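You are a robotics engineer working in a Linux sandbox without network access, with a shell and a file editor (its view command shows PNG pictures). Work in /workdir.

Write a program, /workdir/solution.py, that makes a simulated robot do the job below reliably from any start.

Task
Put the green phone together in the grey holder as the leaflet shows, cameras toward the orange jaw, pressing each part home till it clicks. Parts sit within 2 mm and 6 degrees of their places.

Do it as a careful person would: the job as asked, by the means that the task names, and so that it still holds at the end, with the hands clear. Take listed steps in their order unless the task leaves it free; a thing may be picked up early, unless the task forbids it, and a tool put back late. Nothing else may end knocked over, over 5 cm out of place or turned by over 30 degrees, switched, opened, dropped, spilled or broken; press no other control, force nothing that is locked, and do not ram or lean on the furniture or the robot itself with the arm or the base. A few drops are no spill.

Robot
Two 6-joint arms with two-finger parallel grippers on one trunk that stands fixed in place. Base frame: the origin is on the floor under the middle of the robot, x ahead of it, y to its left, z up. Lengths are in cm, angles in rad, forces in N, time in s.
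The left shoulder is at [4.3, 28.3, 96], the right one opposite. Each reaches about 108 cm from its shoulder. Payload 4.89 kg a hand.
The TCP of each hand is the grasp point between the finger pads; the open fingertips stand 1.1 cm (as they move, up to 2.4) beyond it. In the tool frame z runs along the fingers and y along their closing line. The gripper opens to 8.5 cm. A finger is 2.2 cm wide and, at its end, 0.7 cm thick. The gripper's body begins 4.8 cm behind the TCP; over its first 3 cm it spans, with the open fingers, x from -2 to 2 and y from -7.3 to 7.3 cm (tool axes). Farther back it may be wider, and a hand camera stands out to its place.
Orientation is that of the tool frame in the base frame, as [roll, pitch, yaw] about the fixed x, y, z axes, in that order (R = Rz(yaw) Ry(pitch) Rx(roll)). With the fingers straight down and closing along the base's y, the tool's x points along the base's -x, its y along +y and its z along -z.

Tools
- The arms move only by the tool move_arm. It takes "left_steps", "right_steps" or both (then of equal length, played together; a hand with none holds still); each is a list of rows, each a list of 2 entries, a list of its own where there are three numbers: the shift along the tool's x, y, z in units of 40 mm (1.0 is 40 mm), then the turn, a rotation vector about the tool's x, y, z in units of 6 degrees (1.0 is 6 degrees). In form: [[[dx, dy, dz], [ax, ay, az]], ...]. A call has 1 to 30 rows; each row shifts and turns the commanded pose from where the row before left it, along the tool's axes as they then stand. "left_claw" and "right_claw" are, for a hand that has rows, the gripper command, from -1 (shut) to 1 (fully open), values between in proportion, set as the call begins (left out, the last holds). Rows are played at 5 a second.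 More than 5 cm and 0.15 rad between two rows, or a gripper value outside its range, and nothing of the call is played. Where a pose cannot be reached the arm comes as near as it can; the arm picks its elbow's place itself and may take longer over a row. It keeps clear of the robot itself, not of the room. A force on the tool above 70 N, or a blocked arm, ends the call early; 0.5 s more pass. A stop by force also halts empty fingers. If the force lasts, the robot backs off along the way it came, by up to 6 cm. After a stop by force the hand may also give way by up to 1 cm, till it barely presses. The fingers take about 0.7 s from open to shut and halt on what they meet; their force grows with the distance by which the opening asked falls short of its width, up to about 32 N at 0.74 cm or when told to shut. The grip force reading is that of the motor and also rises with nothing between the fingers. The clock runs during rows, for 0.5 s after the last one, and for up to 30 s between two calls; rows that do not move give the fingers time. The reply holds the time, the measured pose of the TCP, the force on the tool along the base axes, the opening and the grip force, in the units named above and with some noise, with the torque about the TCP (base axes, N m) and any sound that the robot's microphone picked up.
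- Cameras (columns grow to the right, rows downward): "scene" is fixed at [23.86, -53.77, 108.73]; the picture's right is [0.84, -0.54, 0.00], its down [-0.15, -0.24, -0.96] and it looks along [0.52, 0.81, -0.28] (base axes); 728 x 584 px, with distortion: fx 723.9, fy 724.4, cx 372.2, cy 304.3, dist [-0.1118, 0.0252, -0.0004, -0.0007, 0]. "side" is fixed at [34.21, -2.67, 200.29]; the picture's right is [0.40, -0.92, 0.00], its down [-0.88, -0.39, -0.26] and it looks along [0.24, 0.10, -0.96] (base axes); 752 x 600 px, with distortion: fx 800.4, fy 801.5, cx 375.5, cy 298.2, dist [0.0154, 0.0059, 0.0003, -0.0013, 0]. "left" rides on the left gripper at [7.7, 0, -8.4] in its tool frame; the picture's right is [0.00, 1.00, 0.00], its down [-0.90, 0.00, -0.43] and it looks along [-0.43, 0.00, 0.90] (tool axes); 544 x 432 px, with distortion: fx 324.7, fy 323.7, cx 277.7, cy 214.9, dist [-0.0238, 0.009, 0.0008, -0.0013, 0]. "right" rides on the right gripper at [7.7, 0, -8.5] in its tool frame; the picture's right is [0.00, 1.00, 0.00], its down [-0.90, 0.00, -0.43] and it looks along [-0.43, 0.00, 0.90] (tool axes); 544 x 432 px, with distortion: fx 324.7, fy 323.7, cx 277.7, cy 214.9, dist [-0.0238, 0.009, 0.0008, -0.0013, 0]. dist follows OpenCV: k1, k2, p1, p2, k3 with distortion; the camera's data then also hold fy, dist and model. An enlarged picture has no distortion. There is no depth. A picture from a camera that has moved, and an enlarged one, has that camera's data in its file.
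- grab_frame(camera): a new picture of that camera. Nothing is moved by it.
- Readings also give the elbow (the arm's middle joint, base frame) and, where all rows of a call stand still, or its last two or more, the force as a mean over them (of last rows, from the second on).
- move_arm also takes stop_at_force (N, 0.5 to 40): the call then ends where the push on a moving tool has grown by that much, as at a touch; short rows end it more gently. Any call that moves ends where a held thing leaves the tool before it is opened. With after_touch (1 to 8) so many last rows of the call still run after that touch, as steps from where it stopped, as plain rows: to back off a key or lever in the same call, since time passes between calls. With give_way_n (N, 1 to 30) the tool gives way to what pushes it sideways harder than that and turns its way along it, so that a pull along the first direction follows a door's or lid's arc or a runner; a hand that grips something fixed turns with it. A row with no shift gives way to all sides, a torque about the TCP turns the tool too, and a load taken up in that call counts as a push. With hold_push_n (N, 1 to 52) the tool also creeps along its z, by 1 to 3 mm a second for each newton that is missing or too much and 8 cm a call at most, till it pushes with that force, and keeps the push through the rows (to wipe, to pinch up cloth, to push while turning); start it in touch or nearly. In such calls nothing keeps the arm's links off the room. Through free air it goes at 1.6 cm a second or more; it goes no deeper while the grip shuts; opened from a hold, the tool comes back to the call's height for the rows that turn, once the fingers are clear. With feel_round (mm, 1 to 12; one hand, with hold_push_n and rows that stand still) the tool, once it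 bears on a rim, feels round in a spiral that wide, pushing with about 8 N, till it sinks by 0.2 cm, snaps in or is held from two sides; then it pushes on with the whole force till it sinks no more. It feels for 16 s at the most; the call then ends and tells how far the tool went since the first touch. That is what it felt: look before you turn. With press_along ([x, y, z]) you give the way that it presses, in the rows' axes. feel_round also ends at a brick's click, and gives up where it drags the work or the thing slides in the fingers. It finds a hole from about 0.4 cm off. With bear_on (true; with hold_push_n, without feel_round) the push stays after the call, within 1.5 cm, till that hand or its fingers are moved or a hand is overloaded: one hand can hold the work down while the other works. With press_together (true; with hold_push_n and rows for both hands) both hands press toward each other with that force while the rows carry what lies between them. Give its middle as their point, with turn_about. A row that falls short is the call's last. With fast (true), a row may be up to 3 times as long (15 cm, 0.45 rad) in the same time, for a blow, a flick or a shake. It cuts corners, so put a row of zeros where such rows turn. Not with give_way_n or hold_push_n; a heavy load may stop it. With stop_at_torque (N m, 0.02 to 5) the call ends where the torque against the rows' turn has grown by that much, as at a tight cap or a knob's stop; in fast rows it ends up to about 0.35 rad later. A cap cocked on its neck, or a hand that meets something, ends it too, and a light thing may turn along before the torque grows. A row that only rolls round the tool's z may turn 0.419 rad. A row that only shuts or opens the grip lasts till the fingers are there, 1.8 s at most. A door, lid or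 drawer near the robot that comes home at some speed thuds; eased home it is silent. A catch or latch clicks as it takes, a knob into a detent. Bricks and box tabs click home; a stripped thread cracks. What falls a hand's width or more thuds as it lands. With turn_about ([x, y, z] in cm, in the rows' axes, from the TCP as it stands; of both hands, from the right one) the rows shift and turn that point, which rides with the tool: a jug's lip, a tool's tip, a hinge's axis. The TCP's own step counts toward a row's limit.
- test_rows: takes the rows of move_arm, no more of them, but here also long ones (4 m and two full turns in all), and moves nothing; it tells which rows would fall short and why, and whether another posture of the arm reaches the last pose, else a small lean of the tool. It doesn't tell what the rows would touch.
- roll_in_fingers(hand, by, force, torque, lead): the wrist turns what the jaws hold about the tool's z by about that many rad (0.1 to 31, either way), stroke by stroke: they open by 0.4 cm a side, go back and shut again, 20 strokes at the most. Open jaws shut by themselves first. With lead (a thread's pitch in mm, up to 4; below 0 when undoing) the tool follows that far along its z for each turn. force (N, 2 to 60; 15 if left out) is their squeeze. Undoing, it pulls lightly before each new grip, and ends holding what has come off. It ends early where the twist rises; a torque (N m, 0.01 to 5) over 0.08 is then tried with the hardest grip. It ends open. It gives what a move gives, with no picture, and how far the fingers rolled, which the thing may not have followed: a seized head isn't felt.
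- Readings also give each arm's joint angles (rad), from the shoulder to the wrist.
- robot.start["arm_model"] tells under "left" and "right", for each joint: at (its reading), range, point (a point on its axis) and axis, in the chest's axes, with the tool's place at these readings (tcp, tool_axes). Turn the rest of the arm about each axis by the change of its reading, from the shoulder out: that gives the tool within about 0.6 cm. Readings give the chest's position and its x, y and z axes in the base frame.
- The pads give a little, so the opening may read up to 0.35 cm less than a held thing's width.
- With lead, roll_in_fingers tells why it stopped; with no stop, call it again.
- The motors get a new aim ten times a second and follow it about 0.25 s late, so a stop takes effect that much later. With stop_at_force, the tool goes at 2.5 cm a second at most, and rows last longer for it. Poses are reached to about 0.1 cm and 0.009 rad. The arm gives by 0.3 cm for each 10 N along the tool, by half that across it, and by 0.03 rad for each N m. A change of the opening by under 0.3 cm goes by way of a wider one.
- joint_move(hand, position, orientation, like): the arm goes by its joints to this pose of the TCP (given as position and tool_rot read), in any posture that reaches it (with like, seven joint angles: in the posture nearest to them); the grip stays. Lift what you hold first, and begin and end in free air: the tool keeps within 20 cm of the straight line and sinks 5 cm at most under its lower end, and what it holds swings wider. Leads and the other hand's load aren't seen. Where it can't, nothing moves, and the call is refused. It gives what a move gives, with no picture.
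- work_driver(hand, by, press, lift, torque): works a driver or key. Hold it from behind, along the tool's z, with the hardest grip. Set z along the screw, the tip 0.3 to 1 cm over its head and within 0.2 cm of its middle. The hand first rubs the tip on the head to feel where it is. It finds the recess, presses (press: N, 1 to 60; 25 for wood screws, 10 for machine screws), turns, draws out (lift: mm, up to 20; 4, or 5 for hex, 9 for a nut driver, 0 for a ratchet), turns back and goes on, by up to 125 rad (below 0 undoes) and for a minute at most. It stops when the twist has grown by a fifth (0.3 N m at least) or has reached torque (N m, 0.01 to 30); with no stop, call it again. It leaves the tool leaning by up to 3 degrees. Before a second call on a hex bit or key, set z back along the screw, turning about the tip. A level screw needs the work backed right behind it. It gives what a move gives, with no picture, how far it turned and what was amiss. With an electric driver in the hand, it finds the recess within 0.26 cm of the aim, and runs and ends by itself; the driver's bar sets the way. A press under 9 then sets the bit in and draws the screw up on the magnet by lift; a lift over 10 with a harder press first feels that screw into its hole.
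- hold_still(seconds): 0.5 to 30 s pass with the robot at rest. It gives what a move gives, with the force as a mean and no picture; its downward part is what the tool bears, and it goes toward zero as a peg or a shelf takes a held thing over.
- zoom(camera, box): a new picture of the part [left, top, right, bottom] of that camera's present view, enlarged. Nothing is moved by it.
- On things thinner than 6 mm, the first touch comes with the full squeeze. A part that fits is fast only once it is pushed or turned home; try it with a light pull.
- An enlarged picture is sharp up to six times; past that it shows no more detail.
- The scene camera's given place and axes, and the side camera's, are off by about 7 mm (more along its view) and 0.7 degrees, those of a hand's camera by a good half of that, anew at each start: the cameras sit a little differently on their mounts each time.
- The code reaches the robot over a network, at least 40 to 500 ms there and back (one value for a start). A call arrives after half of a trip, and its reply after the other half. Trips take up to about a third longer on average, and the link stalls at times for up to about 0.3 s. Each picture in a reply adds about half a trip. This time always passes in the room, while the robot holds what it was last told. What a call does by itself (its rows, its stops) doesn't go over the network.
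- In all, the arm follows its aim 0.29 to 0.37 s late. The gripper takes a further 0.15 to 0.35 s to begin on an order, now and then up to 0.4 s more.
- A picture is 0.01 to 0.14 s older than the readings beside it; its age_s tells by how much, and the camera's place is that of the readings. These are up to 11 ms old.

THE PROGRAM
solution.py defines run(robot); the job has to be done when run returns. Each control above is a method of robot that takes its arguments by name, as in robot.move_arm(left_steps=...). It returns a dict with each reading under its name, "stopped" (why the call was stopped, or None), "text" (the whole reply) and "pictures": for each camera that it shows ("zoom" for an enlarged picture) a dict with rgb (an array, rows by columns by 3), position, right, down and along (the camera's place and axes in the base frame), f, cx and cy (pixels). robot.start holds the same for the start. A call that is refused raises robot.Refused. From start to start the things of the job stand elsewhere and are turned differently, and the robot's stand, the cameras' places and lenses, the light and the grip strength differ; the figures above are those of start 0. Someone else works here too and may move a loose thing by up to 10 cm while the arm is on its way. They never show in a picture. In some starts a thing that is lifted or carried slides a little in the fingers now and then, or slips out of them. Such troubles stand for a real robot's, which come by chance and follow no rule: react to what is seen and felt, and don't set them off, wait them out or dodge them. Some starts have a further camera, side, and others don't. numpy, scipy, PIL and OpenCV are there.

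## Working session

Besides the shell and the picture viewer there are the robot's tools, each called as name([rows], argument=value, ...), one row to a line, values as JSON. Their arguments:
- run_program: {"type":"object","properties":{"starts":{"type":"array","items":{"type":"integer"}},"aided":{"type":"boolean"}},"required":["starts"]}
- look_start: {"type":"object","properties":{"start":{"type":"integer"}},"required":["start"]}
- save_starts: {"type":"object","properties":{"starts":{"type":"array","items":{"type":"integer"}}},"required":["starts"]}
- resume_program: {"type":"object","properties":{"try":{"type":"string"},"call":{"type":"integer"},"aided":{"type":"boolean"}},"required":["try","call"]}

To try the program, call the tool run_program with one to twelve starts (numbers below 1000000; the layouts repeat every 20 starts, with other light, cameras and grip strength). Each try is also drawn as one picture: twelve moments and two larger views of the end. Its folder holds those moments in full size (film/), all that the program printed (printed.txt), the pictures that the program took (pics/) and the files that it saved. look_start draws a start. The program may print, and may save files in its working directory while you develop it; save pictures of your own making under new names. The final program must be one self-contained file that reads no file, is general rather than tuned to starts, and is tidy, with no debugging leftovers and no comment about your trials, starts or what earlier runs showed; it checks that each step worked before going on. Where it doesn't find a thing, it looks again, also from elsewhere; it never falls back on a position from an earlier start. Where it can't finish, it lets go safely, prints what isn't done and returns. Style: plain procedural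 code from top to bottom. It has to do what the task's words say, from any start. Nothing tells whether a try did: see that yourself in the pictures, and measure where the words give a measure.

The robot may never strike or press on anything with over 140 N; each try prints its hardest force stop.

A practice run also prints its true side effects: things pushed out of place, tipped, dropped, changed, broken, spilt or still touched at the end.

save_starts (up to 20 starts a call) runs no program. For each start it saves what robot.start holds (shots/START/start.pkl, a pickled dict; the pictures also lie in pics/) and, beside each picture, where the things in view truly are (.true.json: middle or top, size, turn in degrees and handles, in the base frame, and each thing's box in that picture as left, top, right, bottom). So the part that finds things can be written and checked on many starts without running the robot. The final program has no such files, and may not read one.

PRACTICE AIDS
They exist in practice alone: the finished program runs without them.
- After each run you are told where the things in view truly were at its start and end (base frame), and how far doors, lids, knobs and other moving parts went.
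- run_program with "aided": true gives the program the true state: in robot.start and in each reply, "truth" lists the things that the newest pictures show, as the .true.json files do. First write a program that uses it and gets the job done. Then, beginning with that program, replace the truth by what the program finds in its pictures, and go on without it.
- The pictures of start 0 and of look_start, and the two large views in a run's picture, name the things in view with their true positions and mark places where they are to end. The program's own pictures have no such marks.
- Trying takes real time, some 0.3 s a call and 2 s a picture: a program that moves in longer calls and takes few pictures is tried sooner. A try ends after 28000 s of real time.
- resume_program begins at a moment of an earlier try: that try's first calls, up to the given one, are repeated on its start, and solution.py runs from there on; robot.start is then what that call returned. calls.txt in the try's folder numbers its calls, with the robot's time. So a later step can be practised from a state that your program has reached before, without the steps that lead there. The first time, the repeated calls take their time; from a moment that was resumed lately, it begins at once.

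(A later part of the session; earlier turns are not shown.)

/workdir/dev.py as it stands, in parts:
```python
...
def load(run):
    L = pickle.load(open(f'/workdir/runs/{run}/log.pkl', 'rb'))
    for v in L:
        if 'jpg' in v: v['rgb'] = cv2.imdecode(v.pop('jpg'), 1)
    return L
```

```bash
cd /workdir; cat > tr.py <<'EOF'
import sys, pickle, numpy as np, glob
from scipy.spatial.transform import Rotation
from numpy.linalg import inv
d=glob.glob(f'/workdir/runs/{sys.argv[1]}')[0]; v0=int(sys.argv[2]); lim=int(sys.argv[3])
N=pickle.load(open(d+'/notes.pkl','rb')); out=[]; on=False; f=lambda a:','.join('%.1f'%x for x in a); g=lambda a:','.join('%d'%round(100*x) for x in a)
for n in N:
    if n['views'] and n['views'][0]>=v0: on=True
    if not on: continue
    k=n['kind']
    if k=='lies':
        r=inv(n['holder'])@n['pose']; out.append('[%s %.0f,%.0f,%.0f]'%(f(r[:3,3]),*Rotation.from_matrix(r[:3,:3]).as_euler('xyz',degrees=True)))
    elif k=='measure' and n['share']<.6: out.append('M%d'%(100*n['share']))
    elif k=='check' and n['share']<.6: out.append('c%d'%(100*n['share']))
    elif k=='down': out.append('d(%s)'%g((inv(n['ref'])@n['pose'])[:3,3]))
    elif k=='drag': out.append('DRAG(%s)'%f((n['pose']-n['ref'])[:2,3]))
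    elif k=='held': out.append('h%d'%(100*n['share']))
    elif k in('lost','drop','slide','press'): out.append(k)
print(d.split('/')[-1],v0,' '.join(out)[:lim])
EOF
python3 tr.py 027_start1 372 700; python3 tr.py 027_start43 900 700; python3 tr.py 027_start45 689 700; python3 tr.py 027_start1 769 600;  python3 tr.py 027_start43 80 600; python3 tr.py 027_start43 257 600; python3 tr.py 027_start45 61 600;  python3 tr.py 027_start45 247 600; python3 tr.py 027_start50 329 600
```

```text
027_start1 372 M38 M38 [4.0,15.8,0.8 -12,-0,-1] d(5,-18,108) [3.9,15.8,0.8 -12,-0,-1] DRAG(0.0,2.0) M39 [4.0,15.8,0.8 -12,-0,-1] d(10,-28,111) [3.9,15.8,0.8 -12,-0,-1] DRAG(0.0,2.0) M39 [4.0,15.8,0.8 -12,-0,-1] d(-2,-28,109) [4.0,15.8,0.8 -12,-0,-1] DRAG(0.0,2.0) M43 [4.0,15.8,0.8 -12,-0,-1] d(-1,-27,109) [4.0,15.8,0.9 -12,-0,-1] DRAG(0.0,2.0) M44 [4.0,15.8,0.8 -12,-0,-1] d(-2,-31,105) [4.0,15.8,0.8 -12,-0,-1] DRAG(0.0,2.0) M58 [4.0,15.9,0.9 -12,-0,-1] d(-3,-28,107) [4.0,15.9,0.8 -11,-0,-1] DRAG(0.0,2.0) M40 [4.0,15.9,0.8 -12,-0,-1] d(7,-25,110) [4.0,15.9,0.8 -12,-0,-1] DRAG(0.0,2.0) M59 [4.0,15.9,0.8 -11,-0,-1] d(8,-18,109) [4.0,15.9,0.8 -11,-0,-1] DRAG(0.0,2.0) M42 [4.0,15.9,0.8 -12,-0,-1] d(-2,-28,108) 
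027_start43 900 M58 [2.5,7.8,0.8 19,0,2] d(3,27,60) [2.5,7.8,0.8 19,0,2] DRAG(0.1,-2.0) M58 [2.6,7.8,0.8 19,0,2] d(0,28,60) [2.5,7.8,0.7 19,0,2] DRAG(0.1,-2.0) M58 [2.5,7.8,0.8 19,0,2] d(2,29,63) [2.6,7.8,0.8 19,0,2] DRAG(0.1,-2.0) M52 [2.5,7.7,0.8 19,0,2] d(3,23,63) [2.6,7.7,0.8 19,0,2] DRAG(0.1,-2.0) M50 [2.6,7.6,0.7 19,-0,3] d(6,28,61) [2.6,7.6,0.7 19,-0,3] DRAG(0.1,-2.0) M59 [2.6,7.6,0.7 19,-0,3] d(3,22,66) [2.6,7.6,0.7 19,-0,3] DRAG(0.1,-2.0) M57 [2.6,7.6,0.7 19,-0,3] d(0,18,65) [2.6,7.6,0.7 19,-0,3] DRAG(0.1,-2.0) [2.6,7.2,0.5 20,-1,3] d(7,59,102) [2.6,7.5,0.7 18,-0,3] DRAG(0.1,-2.0) M57 [2.7,7.5,0.7 18,-0,3] d(2,29,77) [2.6,7.5,0.7 18,-0,3] DRAG(0.1,-2.0) M57 [2.7,7.4,0.7 18,-0,3] d(0,27,94) [2.7,7.4
027_start45 689 M19 [2.3,7.1,0.7 19,-0,-3] d(-12,63,99) [2.3,7.1,0.7 19,-0,-3] DRAG(-0.1,-2.0) M48 [2.3,7.0,0.7 19,-0,-3] d(7,34,104) [2.3,7.0,0.7 19,-0,-3] DRAG(-0.1,-2.0) M56 [2.4,7.0,0.7 19,-0,-3] d(3,34,99) [2.4,7.0,0.6 19,-0,-3] DRAG(-0.1,-2.0) M52 [2.5,6.9,0.6 18,-0,-3] d(-9,35,102) [2.5,6.9,0.6 18,-0,-3] DRAG(-0.1,-2.0) M55 [2.6,6.8,0.6 18,-0,-3] d(-1,18,103) [2.6,6.8,0.6 18,-0,-3] DRAG(-0.1,-2.0) M48 [2.7,6.6,0.6 18,-0,-2] d(4,24,108) [2.7,6.6,0.6 18,-0,-2] DRAG(-0.1,-2.0) M59 [2.8,6.6,0.6 17,-0,-2] d(-2,20,101) [2.7,6.6,0.6 18,-0,-2] DRAG(-0.1,-2.0) M58 [2.8,6.6,0.6 18,-0,-1] d(4,23,100) [2.8,6.6,0.6 17,-0,-1] DRAG(-0.1,-2.0) M59 [2.8,6.6,0.6 17,-0,-1] d(12,47,163) [2.8,6.6,0.6 17,-0,-1] DRAG(-0.0,
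027_start1 769 [-9.9,-11.7,0.0 2,-4,1] [-10.1,-11.4,0.4 0,-0,1] d(-3,-5,21) [-10.0,-11.4,0.4 -0,-0,1] d(-2,0,19) [-10.0,-11.9,0.4 0,-0,-1] d(4,-6,99) [-10.0,-11.8,0.4 0,-0,-1] d(6,0,20) [-10.0,-12.0,0.4 -0,-0,-1] DRAG(1.8,0.0) [-9.5,-12.1,0.4 0,0,-0] d(4,-11,22) [-9.5,-12.4,0.4 -0,-0,-0] d(6,-3,26) [-9.5,-12.4,0.4 0,-0,-0] d(-3,-6,28) [-9.5,-12.5,0.4 0,-0,0] d(7,-6,102) [-9.5,-12.4,0.4 0,-0,0] d(9,5,28) [-9.4,-12.4,0.4 0,-0,-0] DRAG(1.8,0.0) [-9.0,-12.4,0.4 0,0,-0] d(9,-4,21) [-9.0,-12.5,0.4 0,-0,-0] d(6,3,102) [-9.0,-12.5,0.4 0,-0,-0] d(-1,0,26) [-8.9,-12.5,0.4 0,-0,0] d(-6,4,106) [-8.9,-12.5,0.4 -0,-0,-0] 
027_start43 80 M11 M14 [6.3,-13.2,0.4 -0,0,-136] d(4,-8,132) [6.3,-13.3,0.4 -0,0,-136] d(3,-6,134) [6.3,-13.2,0.4 -0,0,-136] d(0,-1,138) [6.3,-13.2,0.4 -0,0,-136] d(-3,-1,34) [6.4,-12.9,0.4 -0,0,-136] d(-17,-4,199) [6.4,-12.9,0.4 -0,0,-136] DRAG(-1.6,-0.0) [6.3,-12.9,0.4 -0,1,-136] d(-1,-5,81) [6.5,-13.3,0.4 -0,1,-127] d(-8,1,58) [6.5,-13.3,0.4 -0,1,-127] d(0,-1,81) [6.5,-13.3,0.4 -0,1,-127] d(7,-5,57) [6.5,-13.3,0.4 -0,1,-127] d(-3,3,80) [6.5,-13.3,0.4 -0,1,-127] DRAG(-1.6,-0.0) [6.5,-13.3,0.4 -0,0,-127] d(2,-1,57) [6.5,-13.3,0.4 -0,1,-127] d(1,-3,58) [6.5,-13.3,0.4 -0,1,-127] d(-1,-3,80) [6.5,-13.3,0.4 -0,
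027_start43 257 M18 [8.3,-6.4,-0.1 -0,-0,-4] d(-1,-1,50) [8.3,-6.4,-0.1 -0,-0,-4] d(-4,-1,55) [8.3,-6.5,-0.1 -0,-0,-5] d(6,-10,51) [8.3,-6.6,-0.1 -0,-0,-6] d(5,-3,51) [8.3,-6.6,-0.1 -0,-1,-6] d(-5,-3,52) [8.3,-6.7,-0.1 -0,-0,-6] DRAG(-2.1,-0.0) [6.1,-6.7,-0.1 -0,-0,-6] d(1,2,49) [6.1,-6.7,-0.1 -0,-1,-6] d(1,1,57) [6.1,-6.7,-0.1 -0,-1,-6] d(-13,4,55) [6.1,-6.7,-0.1 -0,-0,-6] d(2,-3,51) [6.1,-6.6,-0.1 -0,-0,-6] d(4,1,53) [6.1,-6.6,-0.1 -0,-0,-6] DRAG(-2.1,-0.0) [3.9,-6.6,-0.1 -0,-0,-6] d(-5,3,49) [3.9,-6.6,-0.1 -0,-1,-6] d(1,7,51) [3.9,-6.5,-0.1 -0,-1,-6] d(4,3,55) [3.9,-6.4,-0.1 -0,-0,-6] d(7,0,51) [3.9,-6.5,-
027_start45 61 M6 M7 [0.2,-6.3,0.2 -7,0,-3] d(31,2,213) [0.2,-6.3,0.2 -7,0,-3] d(6,-15,87) [0.2,-6.3,0.1 -7,0,-3] d(-13,-20,86) [0.2,-6.3,0.2 -7,0,-3] d(-4,-23,105) [0.2,-6.3,0.2 -7,0,-3] d(10,-17,78) [0.2,-6.3,0.2 -7,0,-3] DRAG(0.0,-1.5) [0.2,-6.5,0.2 -7,0,-3] d(8,-11,97) [0.2,-6.5,0.2 -7,0,-3] d(-3,-17,94) [0.2,-6.5,0.2 -7,0,-3] d(-6,-21,96) [0.2,-6.5,0.2 -7,0,-3] d(7,-11,99) [0.2,-6.5,0.2 -7,0,-3] d(-5,-27,93) [0.2,-6.5,0.2 -7,0,-3] DRAG(0.0,-1.5) [0.2,-6.6,0.2 -8,0,-3] d(-1,-13,99) [0.2,-6.6,0.2 -8,0,-3] d(-2,-9,98) [0.2,-6.7,0.2 -8,0,-3] d(5,-9,94) [0.2,-6.6,0.2 -8,0,-3] d(-12,-15,95) [0.2,-6.6,0.2 -8,1
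027_start45 247 M17 [4.1,-7.3,-0.1 1,0,-2] d(-18,5,54) [4.1,-7.3,-0.0 0,0,-2] d(12,8,53) [4.1,-7.3,-0.0 1,0,-2] d(8,7,52) [4.1,-7.3,-0.0 0,0,-2] d(14,-16,51) [4.1,-7.3,-0.0 0,0,-2] d(9,-16,48) [4.1,-7.3,-0.1 0,0,-2] DRAG(1.6,0.0) [5.7,-7.3,-0.0 0,0,-2] d(-2,3,51) [5.7,-7.3,-0.0 1,0,-2] d(0,-8,51) [5.7,-7.3,-0.1 -0,0,-2] d(-18,-11,50) [5.7,-7.3,-0.0 0,-0,-2] d(4,8,51) [5.7,-7.3,-0.0 0,0,-2] d(-6,-10,44) [5.8,-7.7,-0.0 0,-0,-2] DRAG(1.6,0.0) [7.4,-7.8,-0.0 -0,0,-2] d(9,1,46) [7.4,-7.7,-0.0 -0,0,-2] d(8,-11,49) [7.4,-7.7,-0.0 -0,0,-2] d(3,8,52) [7.4,-7.7,-0.1 -0,-0,-2] d(-10,15,54) [7.4,-7.7,-0.1 -0,0,-2] d(20,1
027_start50 329 [-1.6,-4.8,0.4 23,1,-2] d(-5,45,105) [-1.6,-4.7,0.4 22,1,-2] DRAG(0.0,-2.0) M14 [-1.6,-4.8,0.4 21,1,-0] d(-1,4,59) [-1.6,-4.8,0.3 21,0,-0] DRAG(0.0,-2.0) M13 [-1.6,-4.8,0.3 21,0,-0] d(-10,23,68) [-1.5,-4.8,0.3 21,0,-0] DRAG(0.0,-2.0) M15 [-1.6,-4.9,0.3 21,0,-0] d(-2,28,67) [-1.6,-4.9,0.3 20,0,-0] DRAG(0.0,-2.0) M15 [-1.6,-4.9,0.4 20,1,0] d(-7,21,69) [-1.6,-4.9,0.3 20,0,-0] DRAG(0.0,-2.0) M14 [-1.5,-5.0,0.3 20,0,-0] d(5,17,70) [-1.6,-4.9,0.3 20,0,-0] DRAG(0.0,-2.0) M15 [-1.6,-5.0,0.4 19,1,0] d(-4,21,68) [-1.6,-5.0,0.3 19,0,0] DRAG(0.0,-2.0) M11 [-1.6,-5.0,0.4 19,1,0] d(1,6,37) [-1.6,-4.8,0.4 22
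```

```bash
cd /workdir; n=$(grep -n "views \[77[0-9]" runs/027_start1/moves.txt | head -1 | cut -d: -f1); awk -v n=$n 'NR>n && /# down/ {c++; k=5} k>0 && c<=4 {print; k--}' runs/027_start1/moves.txt | cut -c1-140; echo; n=$(grep -n "hardest" runs/027_start45/moves.txt | head -1 | cut -d: -f1); sed -n "$((n-5)),$((n))p" runs/027_start45/moves.txt | cut -c1-170; echo; n=$(grep -n "pop" runs/027_start45/moves.txt | head -1 | cut -d: -f1); sed -n "$((n-6)),$((n))p" runs/027_start45/moves.txt | cut -c1-200; python3 tr.py 027_start1 114 300;  python3 tr.py 027_start47 351 300; python3 tr.py 027_start43 589 400; python3 tr.py 027_start47 632 400
```

```text
    # down r port cover q 0.00 [-0.03 -0.05  0.21] [-0.3  0.3  0. ] views [] 
2602 r t 3923.9 n 1 at [ 60.46 -11.53  76.71] miss [ 0.01 -0.03  0.05] rot [-6.  5.  0.] F [-0.03, -0.62, 1.58] w 3.13 0.7 q4 1.78 
2603 r t 3926.6 n 1 at [ 60.47 -11.4   76.93] miss [0.01 0.12 0.24] rot [-2.  2. -2.] F [-0.38, -0.29, 5.45] w 2.72 3.2 q4 1.78 
2604 r t 3929.2 n 1 at [ 60.47 -11.38  76.86] miss [0.   0.06 0.  ] rot [-1.  2. -2.] F [0.11, 0.18, 1.02] w 3.76 0.1 q4 1.79 
2605 r t 3931.4 n 3 at [ 60.42 -11.5   80.49] miss [-0.05 -0.1  -0.11] rot [-1.  2. -2.] F [-0.2, -0.2, -0.6] w 3.76 0.1 q4 1.77 
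    # down r port cover q 0.00 [-0.02  0.    0.19] [-0.4  0.3 -0. ] views [] 
2614 r t 3954.2 n 1 at [ 59.57 -11.48  76.74] miss [ 0.02 -0.03  0.1 ] rot [-9.  5. -0.] F [-0.29, -0.38, 1.21] w 3.12 0.3 q4 1.81 
2615 r t 3957.1 n 1 at [ 59.58 -11.47  76.94] miss [0.02 0.   0.23] rot [-2.  1. -0.] F [-0.87, 0.97, 5.54] w 2.64 0.0 q4 1.81 stopped in ro
2616 r t 3958.9 n 1 at [ 59.61 -11.44  76.84] miss [ 0.03  0.03 -0.1 ] rot [-2.  1. -0.] F [-0.27, 0.52, 0.89] w 3.75 0.0 q4 1.81 
2617 r t 3961.0 n 3 at [ 59.62 -11.45  80.68] miss [ 0.02 -0.    0.05] rot [-2.  0. -0.] F [0.1, 0.1, -1.0] w 3.75 0.0 q4 1.79 
    # down r port cover q 0.00 [ 0.04 -0.06  0.99] [-0.2 -0.2  0.1] views [] 
2626 r t 3979.0 n 3 at [ 61.08 -12.05  80.45] miss [-0.1  -0.06 -0.15] rot [-4. -3.  1.] F [1.3, -0.7, -0.4] w 3.76 0.1 q4 1.77 
2627 r t 3981.8 n 3 at [61.65 -8.99 81.44] miss [-0.18 -0.07  0.07] rot [-4. -4. -2.] F [0.0, 0.06, 0.0] w 3.94 0.1 q4 1.70 
2629 r t 3985.2 n 4 at [ 61.77 -14.98  81.45] miss [-0.06 -0.06  0.08] rot [-4. -4. -2.] F [-0.12, -0.54, 0.09] w 3.94 0.1 q4 1.78 
    # measure r port cover q 1.00 [-0.01  0.02 -0.01] [0.1 0.1 0. ] views [781, 782] 
    # down r port cover q 0.00 [ 0.06 -0.    0.2 ] [-0.4  0.2  0.1] views [] 
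2635 r t 3998.9 n 1 at [ 59.13 -11.87  76.72] miss [0.01 0.02 0.07] rot [-5.  3.  1.] F [-0.26, 0.69, 1.12] w 3.11 0.8 q4 1.83 
2636 r t 4001.1 n 1 at [ 59.12 -11.87  76.94] miss [-0.01  0.01  0.24] rot [-7.  1.  1.] F [-0.49, 1.66, 5.32] w 2.72 4.2 q4 1.83 
2637 r t 4003.9 n 1 at [ 59.12 -11.88  76.99] miss [-0.   -0.01  0.12] rot [-8.  1.  1.] F [-0.05, 0.32, 0.26] w 3.71 0.1 q4 1.83 
2638 r t 4006.0 n 3 at [ 59.09 -11.98  80.28] miss [-0.03 -0.1  -0.29] rot [-8. -1.  1.] F [0.0, 0.2, -0.2] w 3.71 0.0 q4 1.82 

2648 l t 3771.2 n 17 at [91.75  4.05 81.46] miss [ 0.13 -0.28 -0.02] rot [-8.  7.  1.] F [0.3, -0.3, 0.15] w 5.55 0.0 q4 0.37 
2650 l t 3774.8 n 4 at [90.76 -1.91 82.02] miss [-0.19 -0.24  0.19] rot [-5.  8.  0.] F [0.23, -0.2, 0.05] w 5.55 0.0 q4 0.41 
    # measure l battery q 0.97 [ 0.07  0.17 -0.55] [17.5 -0.2 -0.5] views [781, 782] 
    # lies l battery q 0.00 [ 3.71  6.52 -1.74] [17.5 -0.2 -0.6] views [] 
2652 l t 3781.2 n 15 at [52.38 40.22 99.98] miss [ 0.38  0.22 -0.02] rot [-9.  2. -4.] F [0.4, -0.2, 0.1] w 5.55 0.1 q4 1.99 
2653 r t 3786.1 n 17 at [86.41 -0.5  79.15] miss [-1.59 -1.43  0.7 ] rot [-43.  37. -16.] F [-47.07, -24.8, 22.92] w 5.94 0.3 q4 0.64 stops so far: 1, the hardest at 70 N

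2381 r t 3299.3 n 4 at [90.71 -2.76 81.17] miss [-0.09  0.22  0.17] rot [-4. -3. -3.] F [-0.55, -0.7, 0.3] w 5.51 0.1 q4 0.44 
    # measure r battery q 0.49 [ 0.05  1.43 -0.67] [-4.7 -0.7 -2.8] views [696, 697] 
2383 r t 3303.3 n 4 at [90.03  4.11 81.22] miss [-0.22 -0.28 -0.13] rot [-1. -6.  0.] F [0.26, 0.41, 0.24] w 5.51 0.0 q4 0.39 
2385 r t 3305.0 n 4 at [90.76 -1.56 81.15] miss [-0.17  0.05  0.15] rot [-4. -3. -2.] F [-0.22, -0.49, -0.3] w 5.51 0.0 q4 0.37 
    # measure r battery q 0.95 [-0.08  0.6  -0.03] [19.2 -0.3  7.6] views [698, 699] 
    # lies r battery q 0.00 [ 2.97  7.04 -1.64] [19.2 -0.3 -2.4] views [] 
2387 r t 3308.6 n 5 at [87.41  1.32 78.33] miss [ 0.18 -0.06 -0.15] rot [-1.  0.  0.] F [0.37, 0.77, 1.2] w 5.33 0.0 q4 0.65 heard: pop
027_start1 114 M2 M0 M13 M43 M23 M21 M0 M0 M19 M16 M49 M47 M17 M48 M20 M0 M0 M22 M22 M16 M19 M17 M36 M11 M30 M9 M33 M32 M31 M14 M24 M29 M38 M31 M39 M23 M25 M22 M33 M42 M23 M13 M21 M19 M16 M11 M20 M38 M40 M33 M23 M29 M43 [3.4,-24.0,1.2 1,0,-2] d(1,-4,-5) drop lost [0.9,-17.2,0.4 0,2,-2] d(10,-1,27) h79 h71 [-5.6,1.
027_start47 351 M54 M52 M54 M50 M46 M43 M53 M51 M31 M22 M17 M19 M45 M44 M53 M52 M46 M42 M45 M40 M31 M27 M21 M54 M52 M44 M47 M21 M45 M41 M43 M38 M26 M41 M42 M39 M44 M46 M45 M41 M40 M47 M59 M36 M28 M31 M16 M31 M27 M21 M41 M54 M50 M0 M0 M21 [0.5,-8.3,1.2 -0,-0,5] d(4,3,7) drop lost M11 M8 M15 M10 M15 M10 M3 M4 M17 M15
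027_start43 589 [0.2,-7.7,0.4 0,0,-7] d(-8,-5,106) [0.2,-7.7,0.4 0,-0,-7] d(2,2,106) [0.3,-7.7,0.3 -0,-2,-6] d(10,-3,112) [0.2,-7.7,0.4 0,-1,-7] d(1,1,106) [0.3,-7.7,0.4 0,-0,-7] d(0,7,108) [0.2,-7.7,0.4 0,0,-7] DRAG(1.8,0.0) M12 [0.3,-7.7,0.3 -1,-10,-5] c44 [0.2,-7.7,0.4 0,-2,-5] d(3,3,108) [0.2,-7.7,0.4 0,-0,-5] d(3,-5,104) [0.2,-7.7,0.4 0,-0,-5] d(9,2,106) [0.2,-7.7,0.4 0,-0,-5] d(-4,5,105) [0.2,-7.7,0.3 -0,-2
027_start47 632 M29 [2.4,-3.6,1.9 37,1,-2] d(-6,48,53) [2.3,-3.6,1.9 37,1,-2] DRAG(1.0,1.8) M0 M22 M56 M35 M53 M43 M31 M24 [3.3,-3.8,1.8 35,2,-3] d(-5,56,65) [3.2,-3.8,1.8 35,2,-3] DRAG(-0.0,-2.0) M56 [3.3,-3.8,1.8 34,2,-3] d(2,45,60) [3.3,-3.9,1.8 35,2,-3] DRAG(-0.0,-2.0) M39 [3.3,-3.9,1.8 34,2,-4] d(-2,38,55) [3.3,-3.9,1.8 34,2,-4] DRAG(-0.0,-2.0) M12 M20 M36 M34 M37 M54 M35 M33 M39 M45 M17 M7 M36 M0 M47 M55 M3
```

```bash
cd /workdir; python3 - <<'EOF'
import pickle,numpy as np
np.set_printoptions(suppress=True,precision=2,linewidth=180)
s=pickle.load(open('shots/0/start.pkl','rb'))
for side in ('left','right'):
    a=s['arm_model'][side]; print(side,np.array(a['at']),np.array(a['range']).tolist()); print(np.array(a['axis']).tolist())
EOF
grep -h -o "joints allow[^|]*" -r runs/0*/calls.txt runs/00*/printed.txt 2>/dev/null | head -5; grep -h "joints allow" -r runs/00*/ --include=*.txt | head -3 | cut -c1-300; python3 -c "
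import pickle
s=pickle.load(open('/workdir/shots/0/start.pkl','rb')); print([k for k in s]); print([l for l in s['text'].split('\n') if 'allow' in l])"
```

```text
left [0.13 0.19 0.   1.71 1.9  1.57 0.13] [[-2.96706, 2.96706], [-1.65806, 1.95477], [0.0, 0.0], [0.03491, 2.86234], [-1.15192, 4.76475], [-2.96706, 2.96706], [-3.05433, 3.05433]]
[[0.0, 0.0, -1.0], [0.126, 0.992, 0.0], [0.0, 0.0, 0.0], [0.126, 0.992, 0.0], [-0.126, -0.992, 0.0], [0.992, -0.126, 0.0003], [-0.0002, 0.0003, 1.0]]
right [0.27 0.15 0.   1.74 1.89 1.57 0.27] [[-2.96706, 2.96706], [-1.65806, 1.95477], [0.0, 0.0], [0.03491, 2.86234], [-1.15192, 4.76475], [-2.96706, 2.96706], [-3.05433, 3.05433]]
[[0.0, 0.0, 1.0], [-0.2634, 0.9647, 0.0], [0.0, 0.0, 0.0], [-0.2634, 0.9647, 0.0], [0.2634, -0.9647, 0.0], [-0.9647, -0.2634, -0.0003], [0.0002, 0.0004, -1.0]]
joints allow a turn about the tool's z of: [3.316, -2.793]
joints allow a turn about the tool's z of", 'chest position', 'chest axes', 'truth', 'pictures'])
joints allow a turn about the tool's z of: [3.316, -2.793]
joints allow a turn about the tool's z of: [3.316, -2.793]
joints allow a turn about the tool's z of: [3.316, -2.793]
left joints allow a turn about the tool's z of: [3.316, -2.793]
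dict_keys(['stopped', 'text', 'time', 'left_position', 'left_tool_rot', 'left_wrist_force', 'left_ft_torque', 'left_opening', 'left_grasp_force', 'left_joint angles', 'left_elbow', 'right_position', 'right_tool_rot', 'right_wrist_force', 'right_ft_torque', 'right_opening', 'right_grasp_force', 'righ
down l t 5.2 at [68.04 12.07 76.86] err [-0.04  0.04 -0.13] F [-1.1  0.1  0.6] M [-0.03, -0.03, 0.03] w 7.06 0.0  left joints allow a turn about the tool's z of: [3.316, -2.793]
['stopped', 'text', 'time', 'left_position', 'left_tool_rot', 'left_wrist_force', 'left_ft_torque', 'left_opening', 'left_grasp_force', 'left_joint angles', 'left_elbow', 'right_position', 'right_tool_rot', 'right_wrist_force', 'right_ft_torque', 'right_opening', 'right_grasp_force', 'right_joint angles', 'right_elbow', 'chest position', 'chest axes', 'pictures', 'arm_model']
[]
```

```bash
cd /workdir; ls; wc -l src/*; cat build.py
```

```text
an3.py
an3b.py
an4.py
an5.py
an6.py
an7.py
an8.py
ba1.py
ba2.py
build.py
core1.py
dev.py
ev.py
exp1.py
exp10.py
exp11.py
exp12.py
exp13.py
exp14.py
exp15.py
exp16.py
exp17.py
exp2.py
exp3.py
exp4.py
exp5.py
exp6.py
exp7.py
exp8.py
exp9.py
find1.py
fit1.py
fit2.py
fit3.py
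gen_models.py
lib0.py
lib1.py
lib2.py
m_lit.py
models0.py
models1.py
mont.py
mv.py
my
offl.py
pics
reach.py
reach2.py
runs
shapes_io.py
shots
solution.py
src
sres.py
start0
summ.py
t_cal.py
t_cal2.py
t_false.py
t_find.py
t_held.py
t_shell.py
t_shell2.py
t_tilt.py
top.py
tr.py
vis0.py
vis2.py
vw.py
   16 src/a_head.py
  147 src/b_shape.py
   40 src/c_pose.py
   95 src/d_move.py
   52 src/e_see.py
  262 src/f_find.py
  438 src/g_work.py
   17 src/z_debug.py
 1067 total
import sys, re
parts = 'a_head b_shape c_pose d_move e_see f_find g_work'.split()
s = ''.join(open(f'/workdir/src/{p}.py').read() for p in parts)
if 'final' in sys.argv:
    s = ''.join(l for l in s.splitlines(True) if not l.rstrip().endswith('#D'))
else:
    s += open('/workdir/src/z_debug.py').read()
    for extra in sys.argv[1:]: s += '\n' + open(extra).read()
compile(s, 'solution.py', 'exec'); open('/workdir/solution.py', 'w').write(s); print(len(s.splitlines()), 'lines')
```

```bash
cd /workdir; cat src/a_head.py src/b_shape.py src/c_pose.py
```

```text
"""Puts the green phone together in the grey holder.

Every thing is known by its shape, a list of coloured blocks and discs in its own axes: u along the
phone toward the orange jaw, v to the left, z up from its foot. A thing is found roughly by matching
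its sketch against a picture, and exactly by fitting its edges in close pictures of the hand cameras.
Poses are 4 x 4 matrices in the base frame; lengths are in cm.
"""
import cv2
import numpy as np
from numpy.linalg import inv, norm
from scipy import fft
from scipy.optimize import least_squares
from scipy.spatial.transform import Rotation
import pickle, time, traceback #D
np.set_printoptions(suppress=True, linewidth=200, precision=3) #D
LOG = [] #D


# ---------------------------------------------------------------- shapes

BLACK = (46, 45, 44)
INK = (28, 27, 26)
SILVER = (185, 182, 172)
GREY = (120, 116, 108)
STEEL = (92, 92, 92)
FLOOR = (160, 150, 135)
WHITE = (225, 215, 200)
GOLD = (205, 155, 40)
ORANGE = (220, 110, 30)
YELLOW = (225, 180, 35)
BEIGE = (175, 160, 125)
BOARD_GREEN = (42, 92, 52)
BOARD_BLUE = (35, 65, 115)
LENS_BLUE = (55, 85, 150)
SHELL_GREEN = (55, 125, 72)
HIDDEN = (-1, -1, -1)
BRIGHT = 118


def block(u0, u1, v0, v1, z0, z1, colour):
    return [u0, v0, z0, u1, v1, z1, 0, *colour]


def body(half_u, half_v, z, colour):
    return block(-half_u, half_u, -half_v, half_v, 0, z, colour)


def patch(u0, u1, v0, v1, z, colour):
    return block(u0, u1, v0, v1, z - 0.002, z, colour)


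def disc(u, v, radius, z, colour):
    return [u - radius, v - radius, z - 0.002, u + radius, v + radius, z, 1, *colour]


SHAPES = {
    'holder': np.array([
        body(9.299, 4.202, 0.514, STEEL),
        block(-6.551, 6.551, -1.978, 1.978, 0.514, 1.976, BLACK),
        block(6.539, 7.446, -3.511, 3.511, 0.514, 2.087, ORANGE),
        block(6.679, 7.446, -3.511, 3.511, 2.087, 2.26, ORANGE),
        block(5.309, 6.539, 2.936, 3.511, 0.514, 2.087, ORANGE),
        block(5.309, 6.539, 3.108, 3.511, 2.087, 2.26, ORANGE),
        block(5.309, 6.539, -3.511, -2.936, 0.514, 2.087, ORANGE),
        block(5.309, 6.539, -3.511, -3.108, 2.087, 2.26, ORANGE),
        block(-7.446, -6.539, -3.511, 3.511, 0.514, 2.087, WHITE),
        block(-7.446, -6.679, -3.511, 3.511, 2.087, 2.26, WHITE),
        block(-6.539, -5.309, 2.936, 3.511, 0.514, 2.087, WHITE),
        block(-6.539, -5.309, 3.108, 3.511, 2.087, 2.26, WHITE),
        block(-6.539, -5.309, -3.511, -2.936, 0.514, 2.087, WHITE),
        block(-6.539, -5.309, -3.511, -3.108, 2.087, 2.26, WHITE)]),
    'frame': np.array([
        body(6.486, 2.898, 0.329, BLACK),
        patch(-6.217, 6.245, -2.635, 2.626, 0.33, FLOOR),
        patch(-3.294, 1.915, 0.795, 1.602, 0.334, WHITE),
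        patch(-3.294, 1.914, -1.606, -0.8, 0.334, WHITE),
        patch(6.229, 6.499, -2.617, 2.613, 0.362, BLACK),
        block(-6.35, -6.218, -2.639, 2.635, 0.329, 0.514, BLACK),
        block(1.01, 6.285, 2.629, 2.752, 0.329, 0.524, BLACK),
        block(1.014, 6.265, -2.753, -2.636, 0.329, 0.538, BLACK),
        block(-6.234, -2.387, 2.624, 2.752, 0.329, 0.513, BLACK),
        block(-6.226, -2.379, -2.757, -2.634, 0.329, 0.529, BLACK),
        block(2.344, 2.489, -2.649, 2.579, 0.329, 0.445, BLACK),
        block(-3.859, -3.717, -2.621, 2.594, 0.329, 0.437, BLACK),
        block(2.499, 6.234, 0.878, 1.018, 0.329, 0.455, BLACK),
        block(4.498, 4.636, 0.884, 2.586, 0.329, 0.461, BLACK),
        block(5.178, 5.321, -2.632, 0.985, 0.329, 0.454, BLACK),
        block(-5.042, -4.898, -0.43, 2.582, 0.329, 0.435, BLACK),
        block(-6.222, -3.855, -0.541, -0.402, 0.329, 0.454, BLACK),
        block(1.014, 2.346, 2.293, 2.493, 0.329, 0.443, BLACK),
        block(1.013, 2.357, -2.493, -2.296, 0.329, 0.418, BLACK),
        block(-3.75, -2.383, 2.294, 2.493, 0.329, 0.469, BLACK),
        block(-3.74, -2.381, -2.492, -2.297, 0.329, 0.426, BLACK),
        block(2.521, 3.162, 1.046, 2.603, 0.329, 0.459, BLACK),
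        block(5.3, 6.23, -2.616, -1.002, 0.329, 0.457, BLACK),
        block(-4.94, -3.86, -0.487, 0.6, 0.329, 0.445, BLACK)]),
    'main board': np.array([
        body(1.308, 1.719, 0.189, BOARD_GREEN),
        block(-0.513, 1.157, -0.298, 1.57, 0.189, 0.309, SILVER),
        block(0.106, 1.11, -1.519, -0.501, 0.189, 0.311, BLACK),
        block(-0.697, -0.135, -1.321, -0.601, 0.189, 0.301, BLACK),
        block(-1.194, -0.916, 0.724, 1.518, 0.189, 0.308, GOLD),
        block(-1.194, -0.916, -1.098, -0.304, 0.189, 0.308, GOLD)]),
    'earpiece': np.array([
        body(0.423, 0.901, 0.388, BLACK),
        patch(-0.313, 0.306, -0.404, 0.784, 0.429, GREY),
        patch(0.068, 0.287, -0.827, -0.511, 0.43, GOLD),
        patch(-0.294, -0.076, -0.827, -0.511, 0.43, GOLD)]),
    'main camera': np.array([
        body(0.766, 0.763, 0.498, SILVER),
        disc(-0.001, 0.079, 0.613, 0.537, BLACK),
        patch(-0.674, 0.674, -0.766, -0.589, 0.528, ORANGE)]),
    'wide camera': np.array([
        body(0.628, 0.768, 0.412, BLACK),
        disc(-0.002, 0.079, 0.469, 0.484, LENS_BLUE),
        disc(-0.001, 0.079, 0.254, 0.494, INK),
        patch(-0.537, 0.529, -0.763, -0.594, 0.464, ORANGE)]),
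    'usb board': np.array([
        body(0.552, 1.48, 0.145, BOARD_BLUE),
        block(0.154, 0.455, 0.484, 1.382, 0.145, 0.305, GOLD),
        block(-0.448, -0.025, 0.788, 1.373, 0.145, 0.33, BLACK),
        block(-0.5, 0.195, -1.42, -0.556, 0.145, 0.228, SILVER)]),
    'vibration motor': np.array([
        body(0.473, 0.976, 0.361, SILVER),
        patch(-0.441, 0.394, -0.942, -0.482, 0.401, ORANGE),
        disc(-0.271, -0.102, 0.058, 0.4, BLACK),
        disc(-0.271, 0.7, 0.058, 0.399, BLACK),
        disc(0.25, -0.102, 0.058, 0.4, BLACK),
        disc(0.251, 0.7, 0.058, 0.399, BLACK)]),
    'loudspeaker': np.array([
        body(1.137, 1.005, 0.416, BLACK),
        patch(-0.95, 0.34, -0.811, 0.807, 0.472, BEIGE),
        patch(0.594, 0.944, 0.354, 0.647, 0.482, GOLD),
        patch(0.593, 0.943, -0.098, 0.196, 0.485, GOLD),
        patch(-0.848, 0.244, -0.671, -0.603, 0.484, BLACK),
        patch(-0.849, 0.244, -0.491, -0.422, 0.485, BLACK),
        patch(-0.849, 0.245, -0.311, -0.242, 0.484, BLACK),
        patch(-0.849, 0.244, -0.13, -0.061, 0.484, BLACK),
        patch(-0.849, 0.244, 0.05, 0.119, 0.483, BLACK),
        patch(-0.849, 0.244, 0.231, 0.3, 0.484, BLACK),
        patch(-0.849, 0.244, 0.411, 0.48, 0.484, BLACK),
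        patch(-0.849, 0.244, 0.592, 0.661, 0.484, BLACK)]),
    'battery': np.array([
        body(2.998, 2.254, 0.423, YELLOW),
        patch(-2.654, 2.132, -1.901, 1.905, 0.453, WHITE),
        patch(2.354, 2.914, -2.154, 2.156, 0.451, BLACK),
        patch(2.411, 2.844, -0.703, -0.298, 0.462, GOLD),
        patch(2.409, 2.843, -1.303, -0.898, 0.465, GOLD),
        patch(2.409, 2.843, -1.903, -1.498, 0.465, GOLD)]),
    'board cover': np.array([
        body(1.305, 1.723, 0.166, SILVER),
        patch(-1.168, 1.156, 0.824, 1.574, 0.203, BLACK)]),
    'port cover': np.array([
        body(0.547, 1.48, 0.187, SILVER),
        patch(-0.409, 0.401, 0.583, 1.331, 0.219, BLACK)]),
    'back shell': np.array([
        body(6.498, 2.897, 0.662, SHELL_GREEN),
        patch(2.908, 6.22, 0.951, 2.651, 0.707, INK),
        disc(3.813, 1.851, 0.455, 0.766, SILVER),
        disc(3.808, 1.848, 0.361, 0.769, INK),
        disc(5.419, 1.852, 0.555, 0.766, SILVER),
        disc(5.415, 1.849, 0.46, 0.769, INK)]),
}


# ---------------------------------------------------------------- poses

def placed(position=(0, 0, 0), yaw=0.0, pitch=0.0, roll=0.0):
    pose = np.eye(4)
    pose[:3, :3] = Rotation.from_euler('xyz', [roll, pitch, yaw], degrees=True).as_matrix()
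    pose[:3, 3] = position
    return pose


def shifted(pose, shift):
    """The pose moved along the base axes."""
    pose = pose.copy()
    pose[:3, 3] += shift
    return pose


def lifted(pose, height):
    return shifted(pose, [0, 0, height])


def nudged(pose, change):
    """The pose shifted by change[:3] and turned by change[3:], both in its own axes."""
    step = np.eye(4)
    step[:3, :3] = cv2.Rodrigues(np.array(change[3:6], float))[0]
    step[:3, 3] = change[:3]
    return pose @ step


def apply(pose, points):
    return np.asarray(points, float) @ pose[:3, :3].T + pose[:3, 3]


def yaw_of(pose):
    return np.degrees(np.arctan2(pose[1, 0], pose[0, 0]))


def tilt_of(pose):
    return np.degrees(np.arccos(min(pose[2, 2], 1)))
```

```bash
cd /workdir; cat src/d_move.py src/e_see.py
```

```text
# ---------------------------------------------------------------- moving

DOWN = np.diag([-1.0, 1.0, -1.0, 1.0])
HALF_FINGER = 1.1
WIDE_OPEN = 8.5
ARM_STRETCH = 80.7


def tip(opening):
    """How far the fingertips stand beyond the TCP."""
    return 2.43 - 5.7 * (1 - np.sqrt(1 - ((opening - 1.16) / 11.4) ** 2))


def make_hand(robot, side):
    arm = robot.start['arm_model'][side]
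    joints, across = np.array(arm['point']), np.array(arm['axis'][1])
    hand = dict(robot=robot, side=side, sign=1 if side == 'left' else -1, mount=np.zeros(6),
                clicked=False, popped=False,
                shoulder=robot.start['chest position'] + joints[0] @ robot.start['chest axes'],
                wrist_aside=abs((joints[6] - joints[0]) @ across),
                wrist_link=norm(np.cross(joints[6] - joints[5], arm['axis'][6])),
                wrist_back=abs((arm['tcp'] - joints[5]) @ arm['axis'][6]))
    take_readings(hand, robot.start)
    hand['aim'] = hand['pose'].copy()
    return hand


def take_readings(hand, reply):
    side = hand['side']
    roll, pitch, yaw = np.degrees(reply[side + '_tool_rot'])
    hand['pose'] = placed(reply[side + '_position'], yaw, pitch, roll)
    hand['opening'] = reply[side + '_opening']
    hand['squeeze'] = reply[side + '_grasp_force']
    hand['push'] = reply[side + '_wrist_force'][2]
    hand['reply'] = reply #D


def reaches(hand, tool):
    """Whether the arm gets to this pose of the tool with its elbow still a little bent."""
    wrist = apply(tool, [0, 0, -hand['wrist_back']]) - hand['shoulder']
    bearing = np.arctan2(wrist[1], wrist[0]) + hand['sign'] * np.arcsin(hand['wrist_aside'] / norm(wrist[:2]))
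    across = np.array([-np.sin(bearing), np.cos(bearing), 0])
    link = np.cross(tool[:3, 2], across)
    return norm(wrist - across * (wrist @ across) - hand['wrist_link'] * link / norm(link)) < ARM_STRETCH


def move(hand, goal, opening=None, stride=4.0, still=0, **options):
    """A straight move. Rows count from the pose last commanded, so the hand keeps track of that."""
    start, side = hand['aim'], hand['side']
    shift = goal[:3, 3] - start[:3, 3]
    turn = Rotation.from_matrix(start[:3, :3].T @ goal[:3, :3]).as_rotvec()
    count = int(np.clip(np.ceil(max(norm(shift) / stride, norm(turn) / 0.14)), 1, 30 - still))
    rows = [[(shift @ nudged(start, np.r_[0, 0, 0, turn * i / count])[:3, :3] / count / 4).tolist(),
             (np.degrees(turn) / count / 6).tolist()] for i in range(count)]
    options[side + '_steps'] = rows + [[[0, 0, 0], [0, 0, 0]]] * still
    if opening is not None:
        options[side + '_claw'] = float(np.clip(opening / 4.26 - 1, -1, 1))
    reply = hand['robot'].move_arm(**options)
    take_readings(hand, reply)
    hand['clicked'] |= 'snap' in reply['text']
    hand['popped'] |= 'pop' in reply['text']
    miss = hand['pose'][:3, 3] - goal[:3, 3]
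    askew = norm(hand['pose'][:3, :3] - goal[:3, :3]) > 0.02
    if askew or reply['stopped'] or norm(miss) > 0.6:
        hand['aim'] = shifted(goal, miss) if not askew else hand['pose'].copy()
    else:
        hand['aim'] = shifted(goal, 0.7 * miss)
    say(hand, goal, miss, options) #D
    return reply


def settle(hand, goal, within=0.04):
    """Repeats a move till the hand stands close enough, or bears on something."""
    for _ in range(8):
        if hand['push'] > 2.5 or norm((hand['pose'][:3, 3] - goal[:3, 3]) * [1, 1, 0.6]) < within:
            return
        move(hand, goal)


def touch(hand, goal, force=3):
    """Goes slowly toward the goal, and tells whether something was met on the way."""
    return move(hand, goal, stride=0.15, stop_at_force=force)['stopped'] is not None or hand['push'] > 2.5


def rise(hand, height, opening=None):
    """Goes straight up till the fingertips are at this height."""
    move(hand, lifted(hand['aim'], max(0, height - apply(hand['pose'], [0, 0, tip(hand['opening'])])[2])), opening, 1.5)


def park(hand):
    home = placed([52, 40 * hand['sign'], 100]) @ DOWN
    if norm(hand['pose'][:3, 3] - home[:3, 3]) > 1:
        move(hand, home)


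# ---------------------------------------------------------------- pictures

CAMERA = placed([7.7, 0, -8.45], yaw=90, roll=-25.5)
PICTURE = np.array([544, 432])
CLEAR = 4.3


def snap(hand, point, size):
    """An enlarged picture, about size cm high, round this point."""
    lens = hand['robot'].start['pictures'][hand['side']]
    ray = apply(inv(hand['pose'] @ CAMERA), point)
    extent = PICTURE * np.clip(size * lens['f'] / ray[2] / PICTURE[1], 0.17, 0.995)
    middle = [lens['cx'], lens['cy']] + lens['f'] * ray[:2] / ray[2]
    corner = np.clip(middle - extent / 2, 0, PICTURE - extent)
    box = [int(edge) for edge in np.r_[corner, corner + extent]]
    shot = hand['robot'].zoom(camera=hand['side'], box=box)
    picture = shot['pictures']['zoom']
    given = hand['pose'] @ CAMERA
    given[:3, :3] = Rotation.from_matrix(np.c_[picture['right'], picture['down'], picture['along']]).as_matrix()
    view = dict(rgb=picture['rgb'], f=picture['f'], centre=np.array([picture['cx'], picture['cy']]),
                given=given, camera=nudged(given, hand['mount']), tool=hand['pose'], opening=hand['opening'])
    view['truth'] = shot.get('truth'); view['side'] = hand['side']; view['index'] = len(LOG); view['position'] = picture['position']; LOG.append(view) #D
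    return view


def viewpoint(hand, point, size, aside=0.0, yaw=0.0, roll=0.0, least_lean=0):
    """A pose of the tool that shows the point clear of the fingers, leaning as little as the reach allows."""
    distance = max(14.5, 1.45 * size)
    for lean in range(least_lean, 46, 2):
        for back in range(30):
            slant = np.radians(29) - np.arctan(size / 2 / (distance + back))
            seen_at = CAMERA[:3, 3] + (distance + back) * np.array([-np.sin(slant), 0, np.cos(slant)])
            tool = (placed(point, pitch=-lean) @ placed(roll=roll) @ placed(yaw=yaw) @ DOWN
                    @ placed([0, aside, 0] - seen_at))
            if apply(tool, [[x, y, 2.4] for x in (-1.1, 1.1) for y in (-4, 4)])[:, 2].min() > hand['table'] + CLEAR:
                break
        if reaches(hand, tool):
            return tool
    return None


def look(hand, point, size, slants, opening=None):
    """Pictures of the point from those of these viewpoints that the arm reaches."""
    views = []
    for slant in slants:
        tool = viewpoint(hand, point, size, **slant)
        if tool is not None:
            move(hand, tool, opening, still=2)
            views.append(snap(hand, point, size))
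    return views
```

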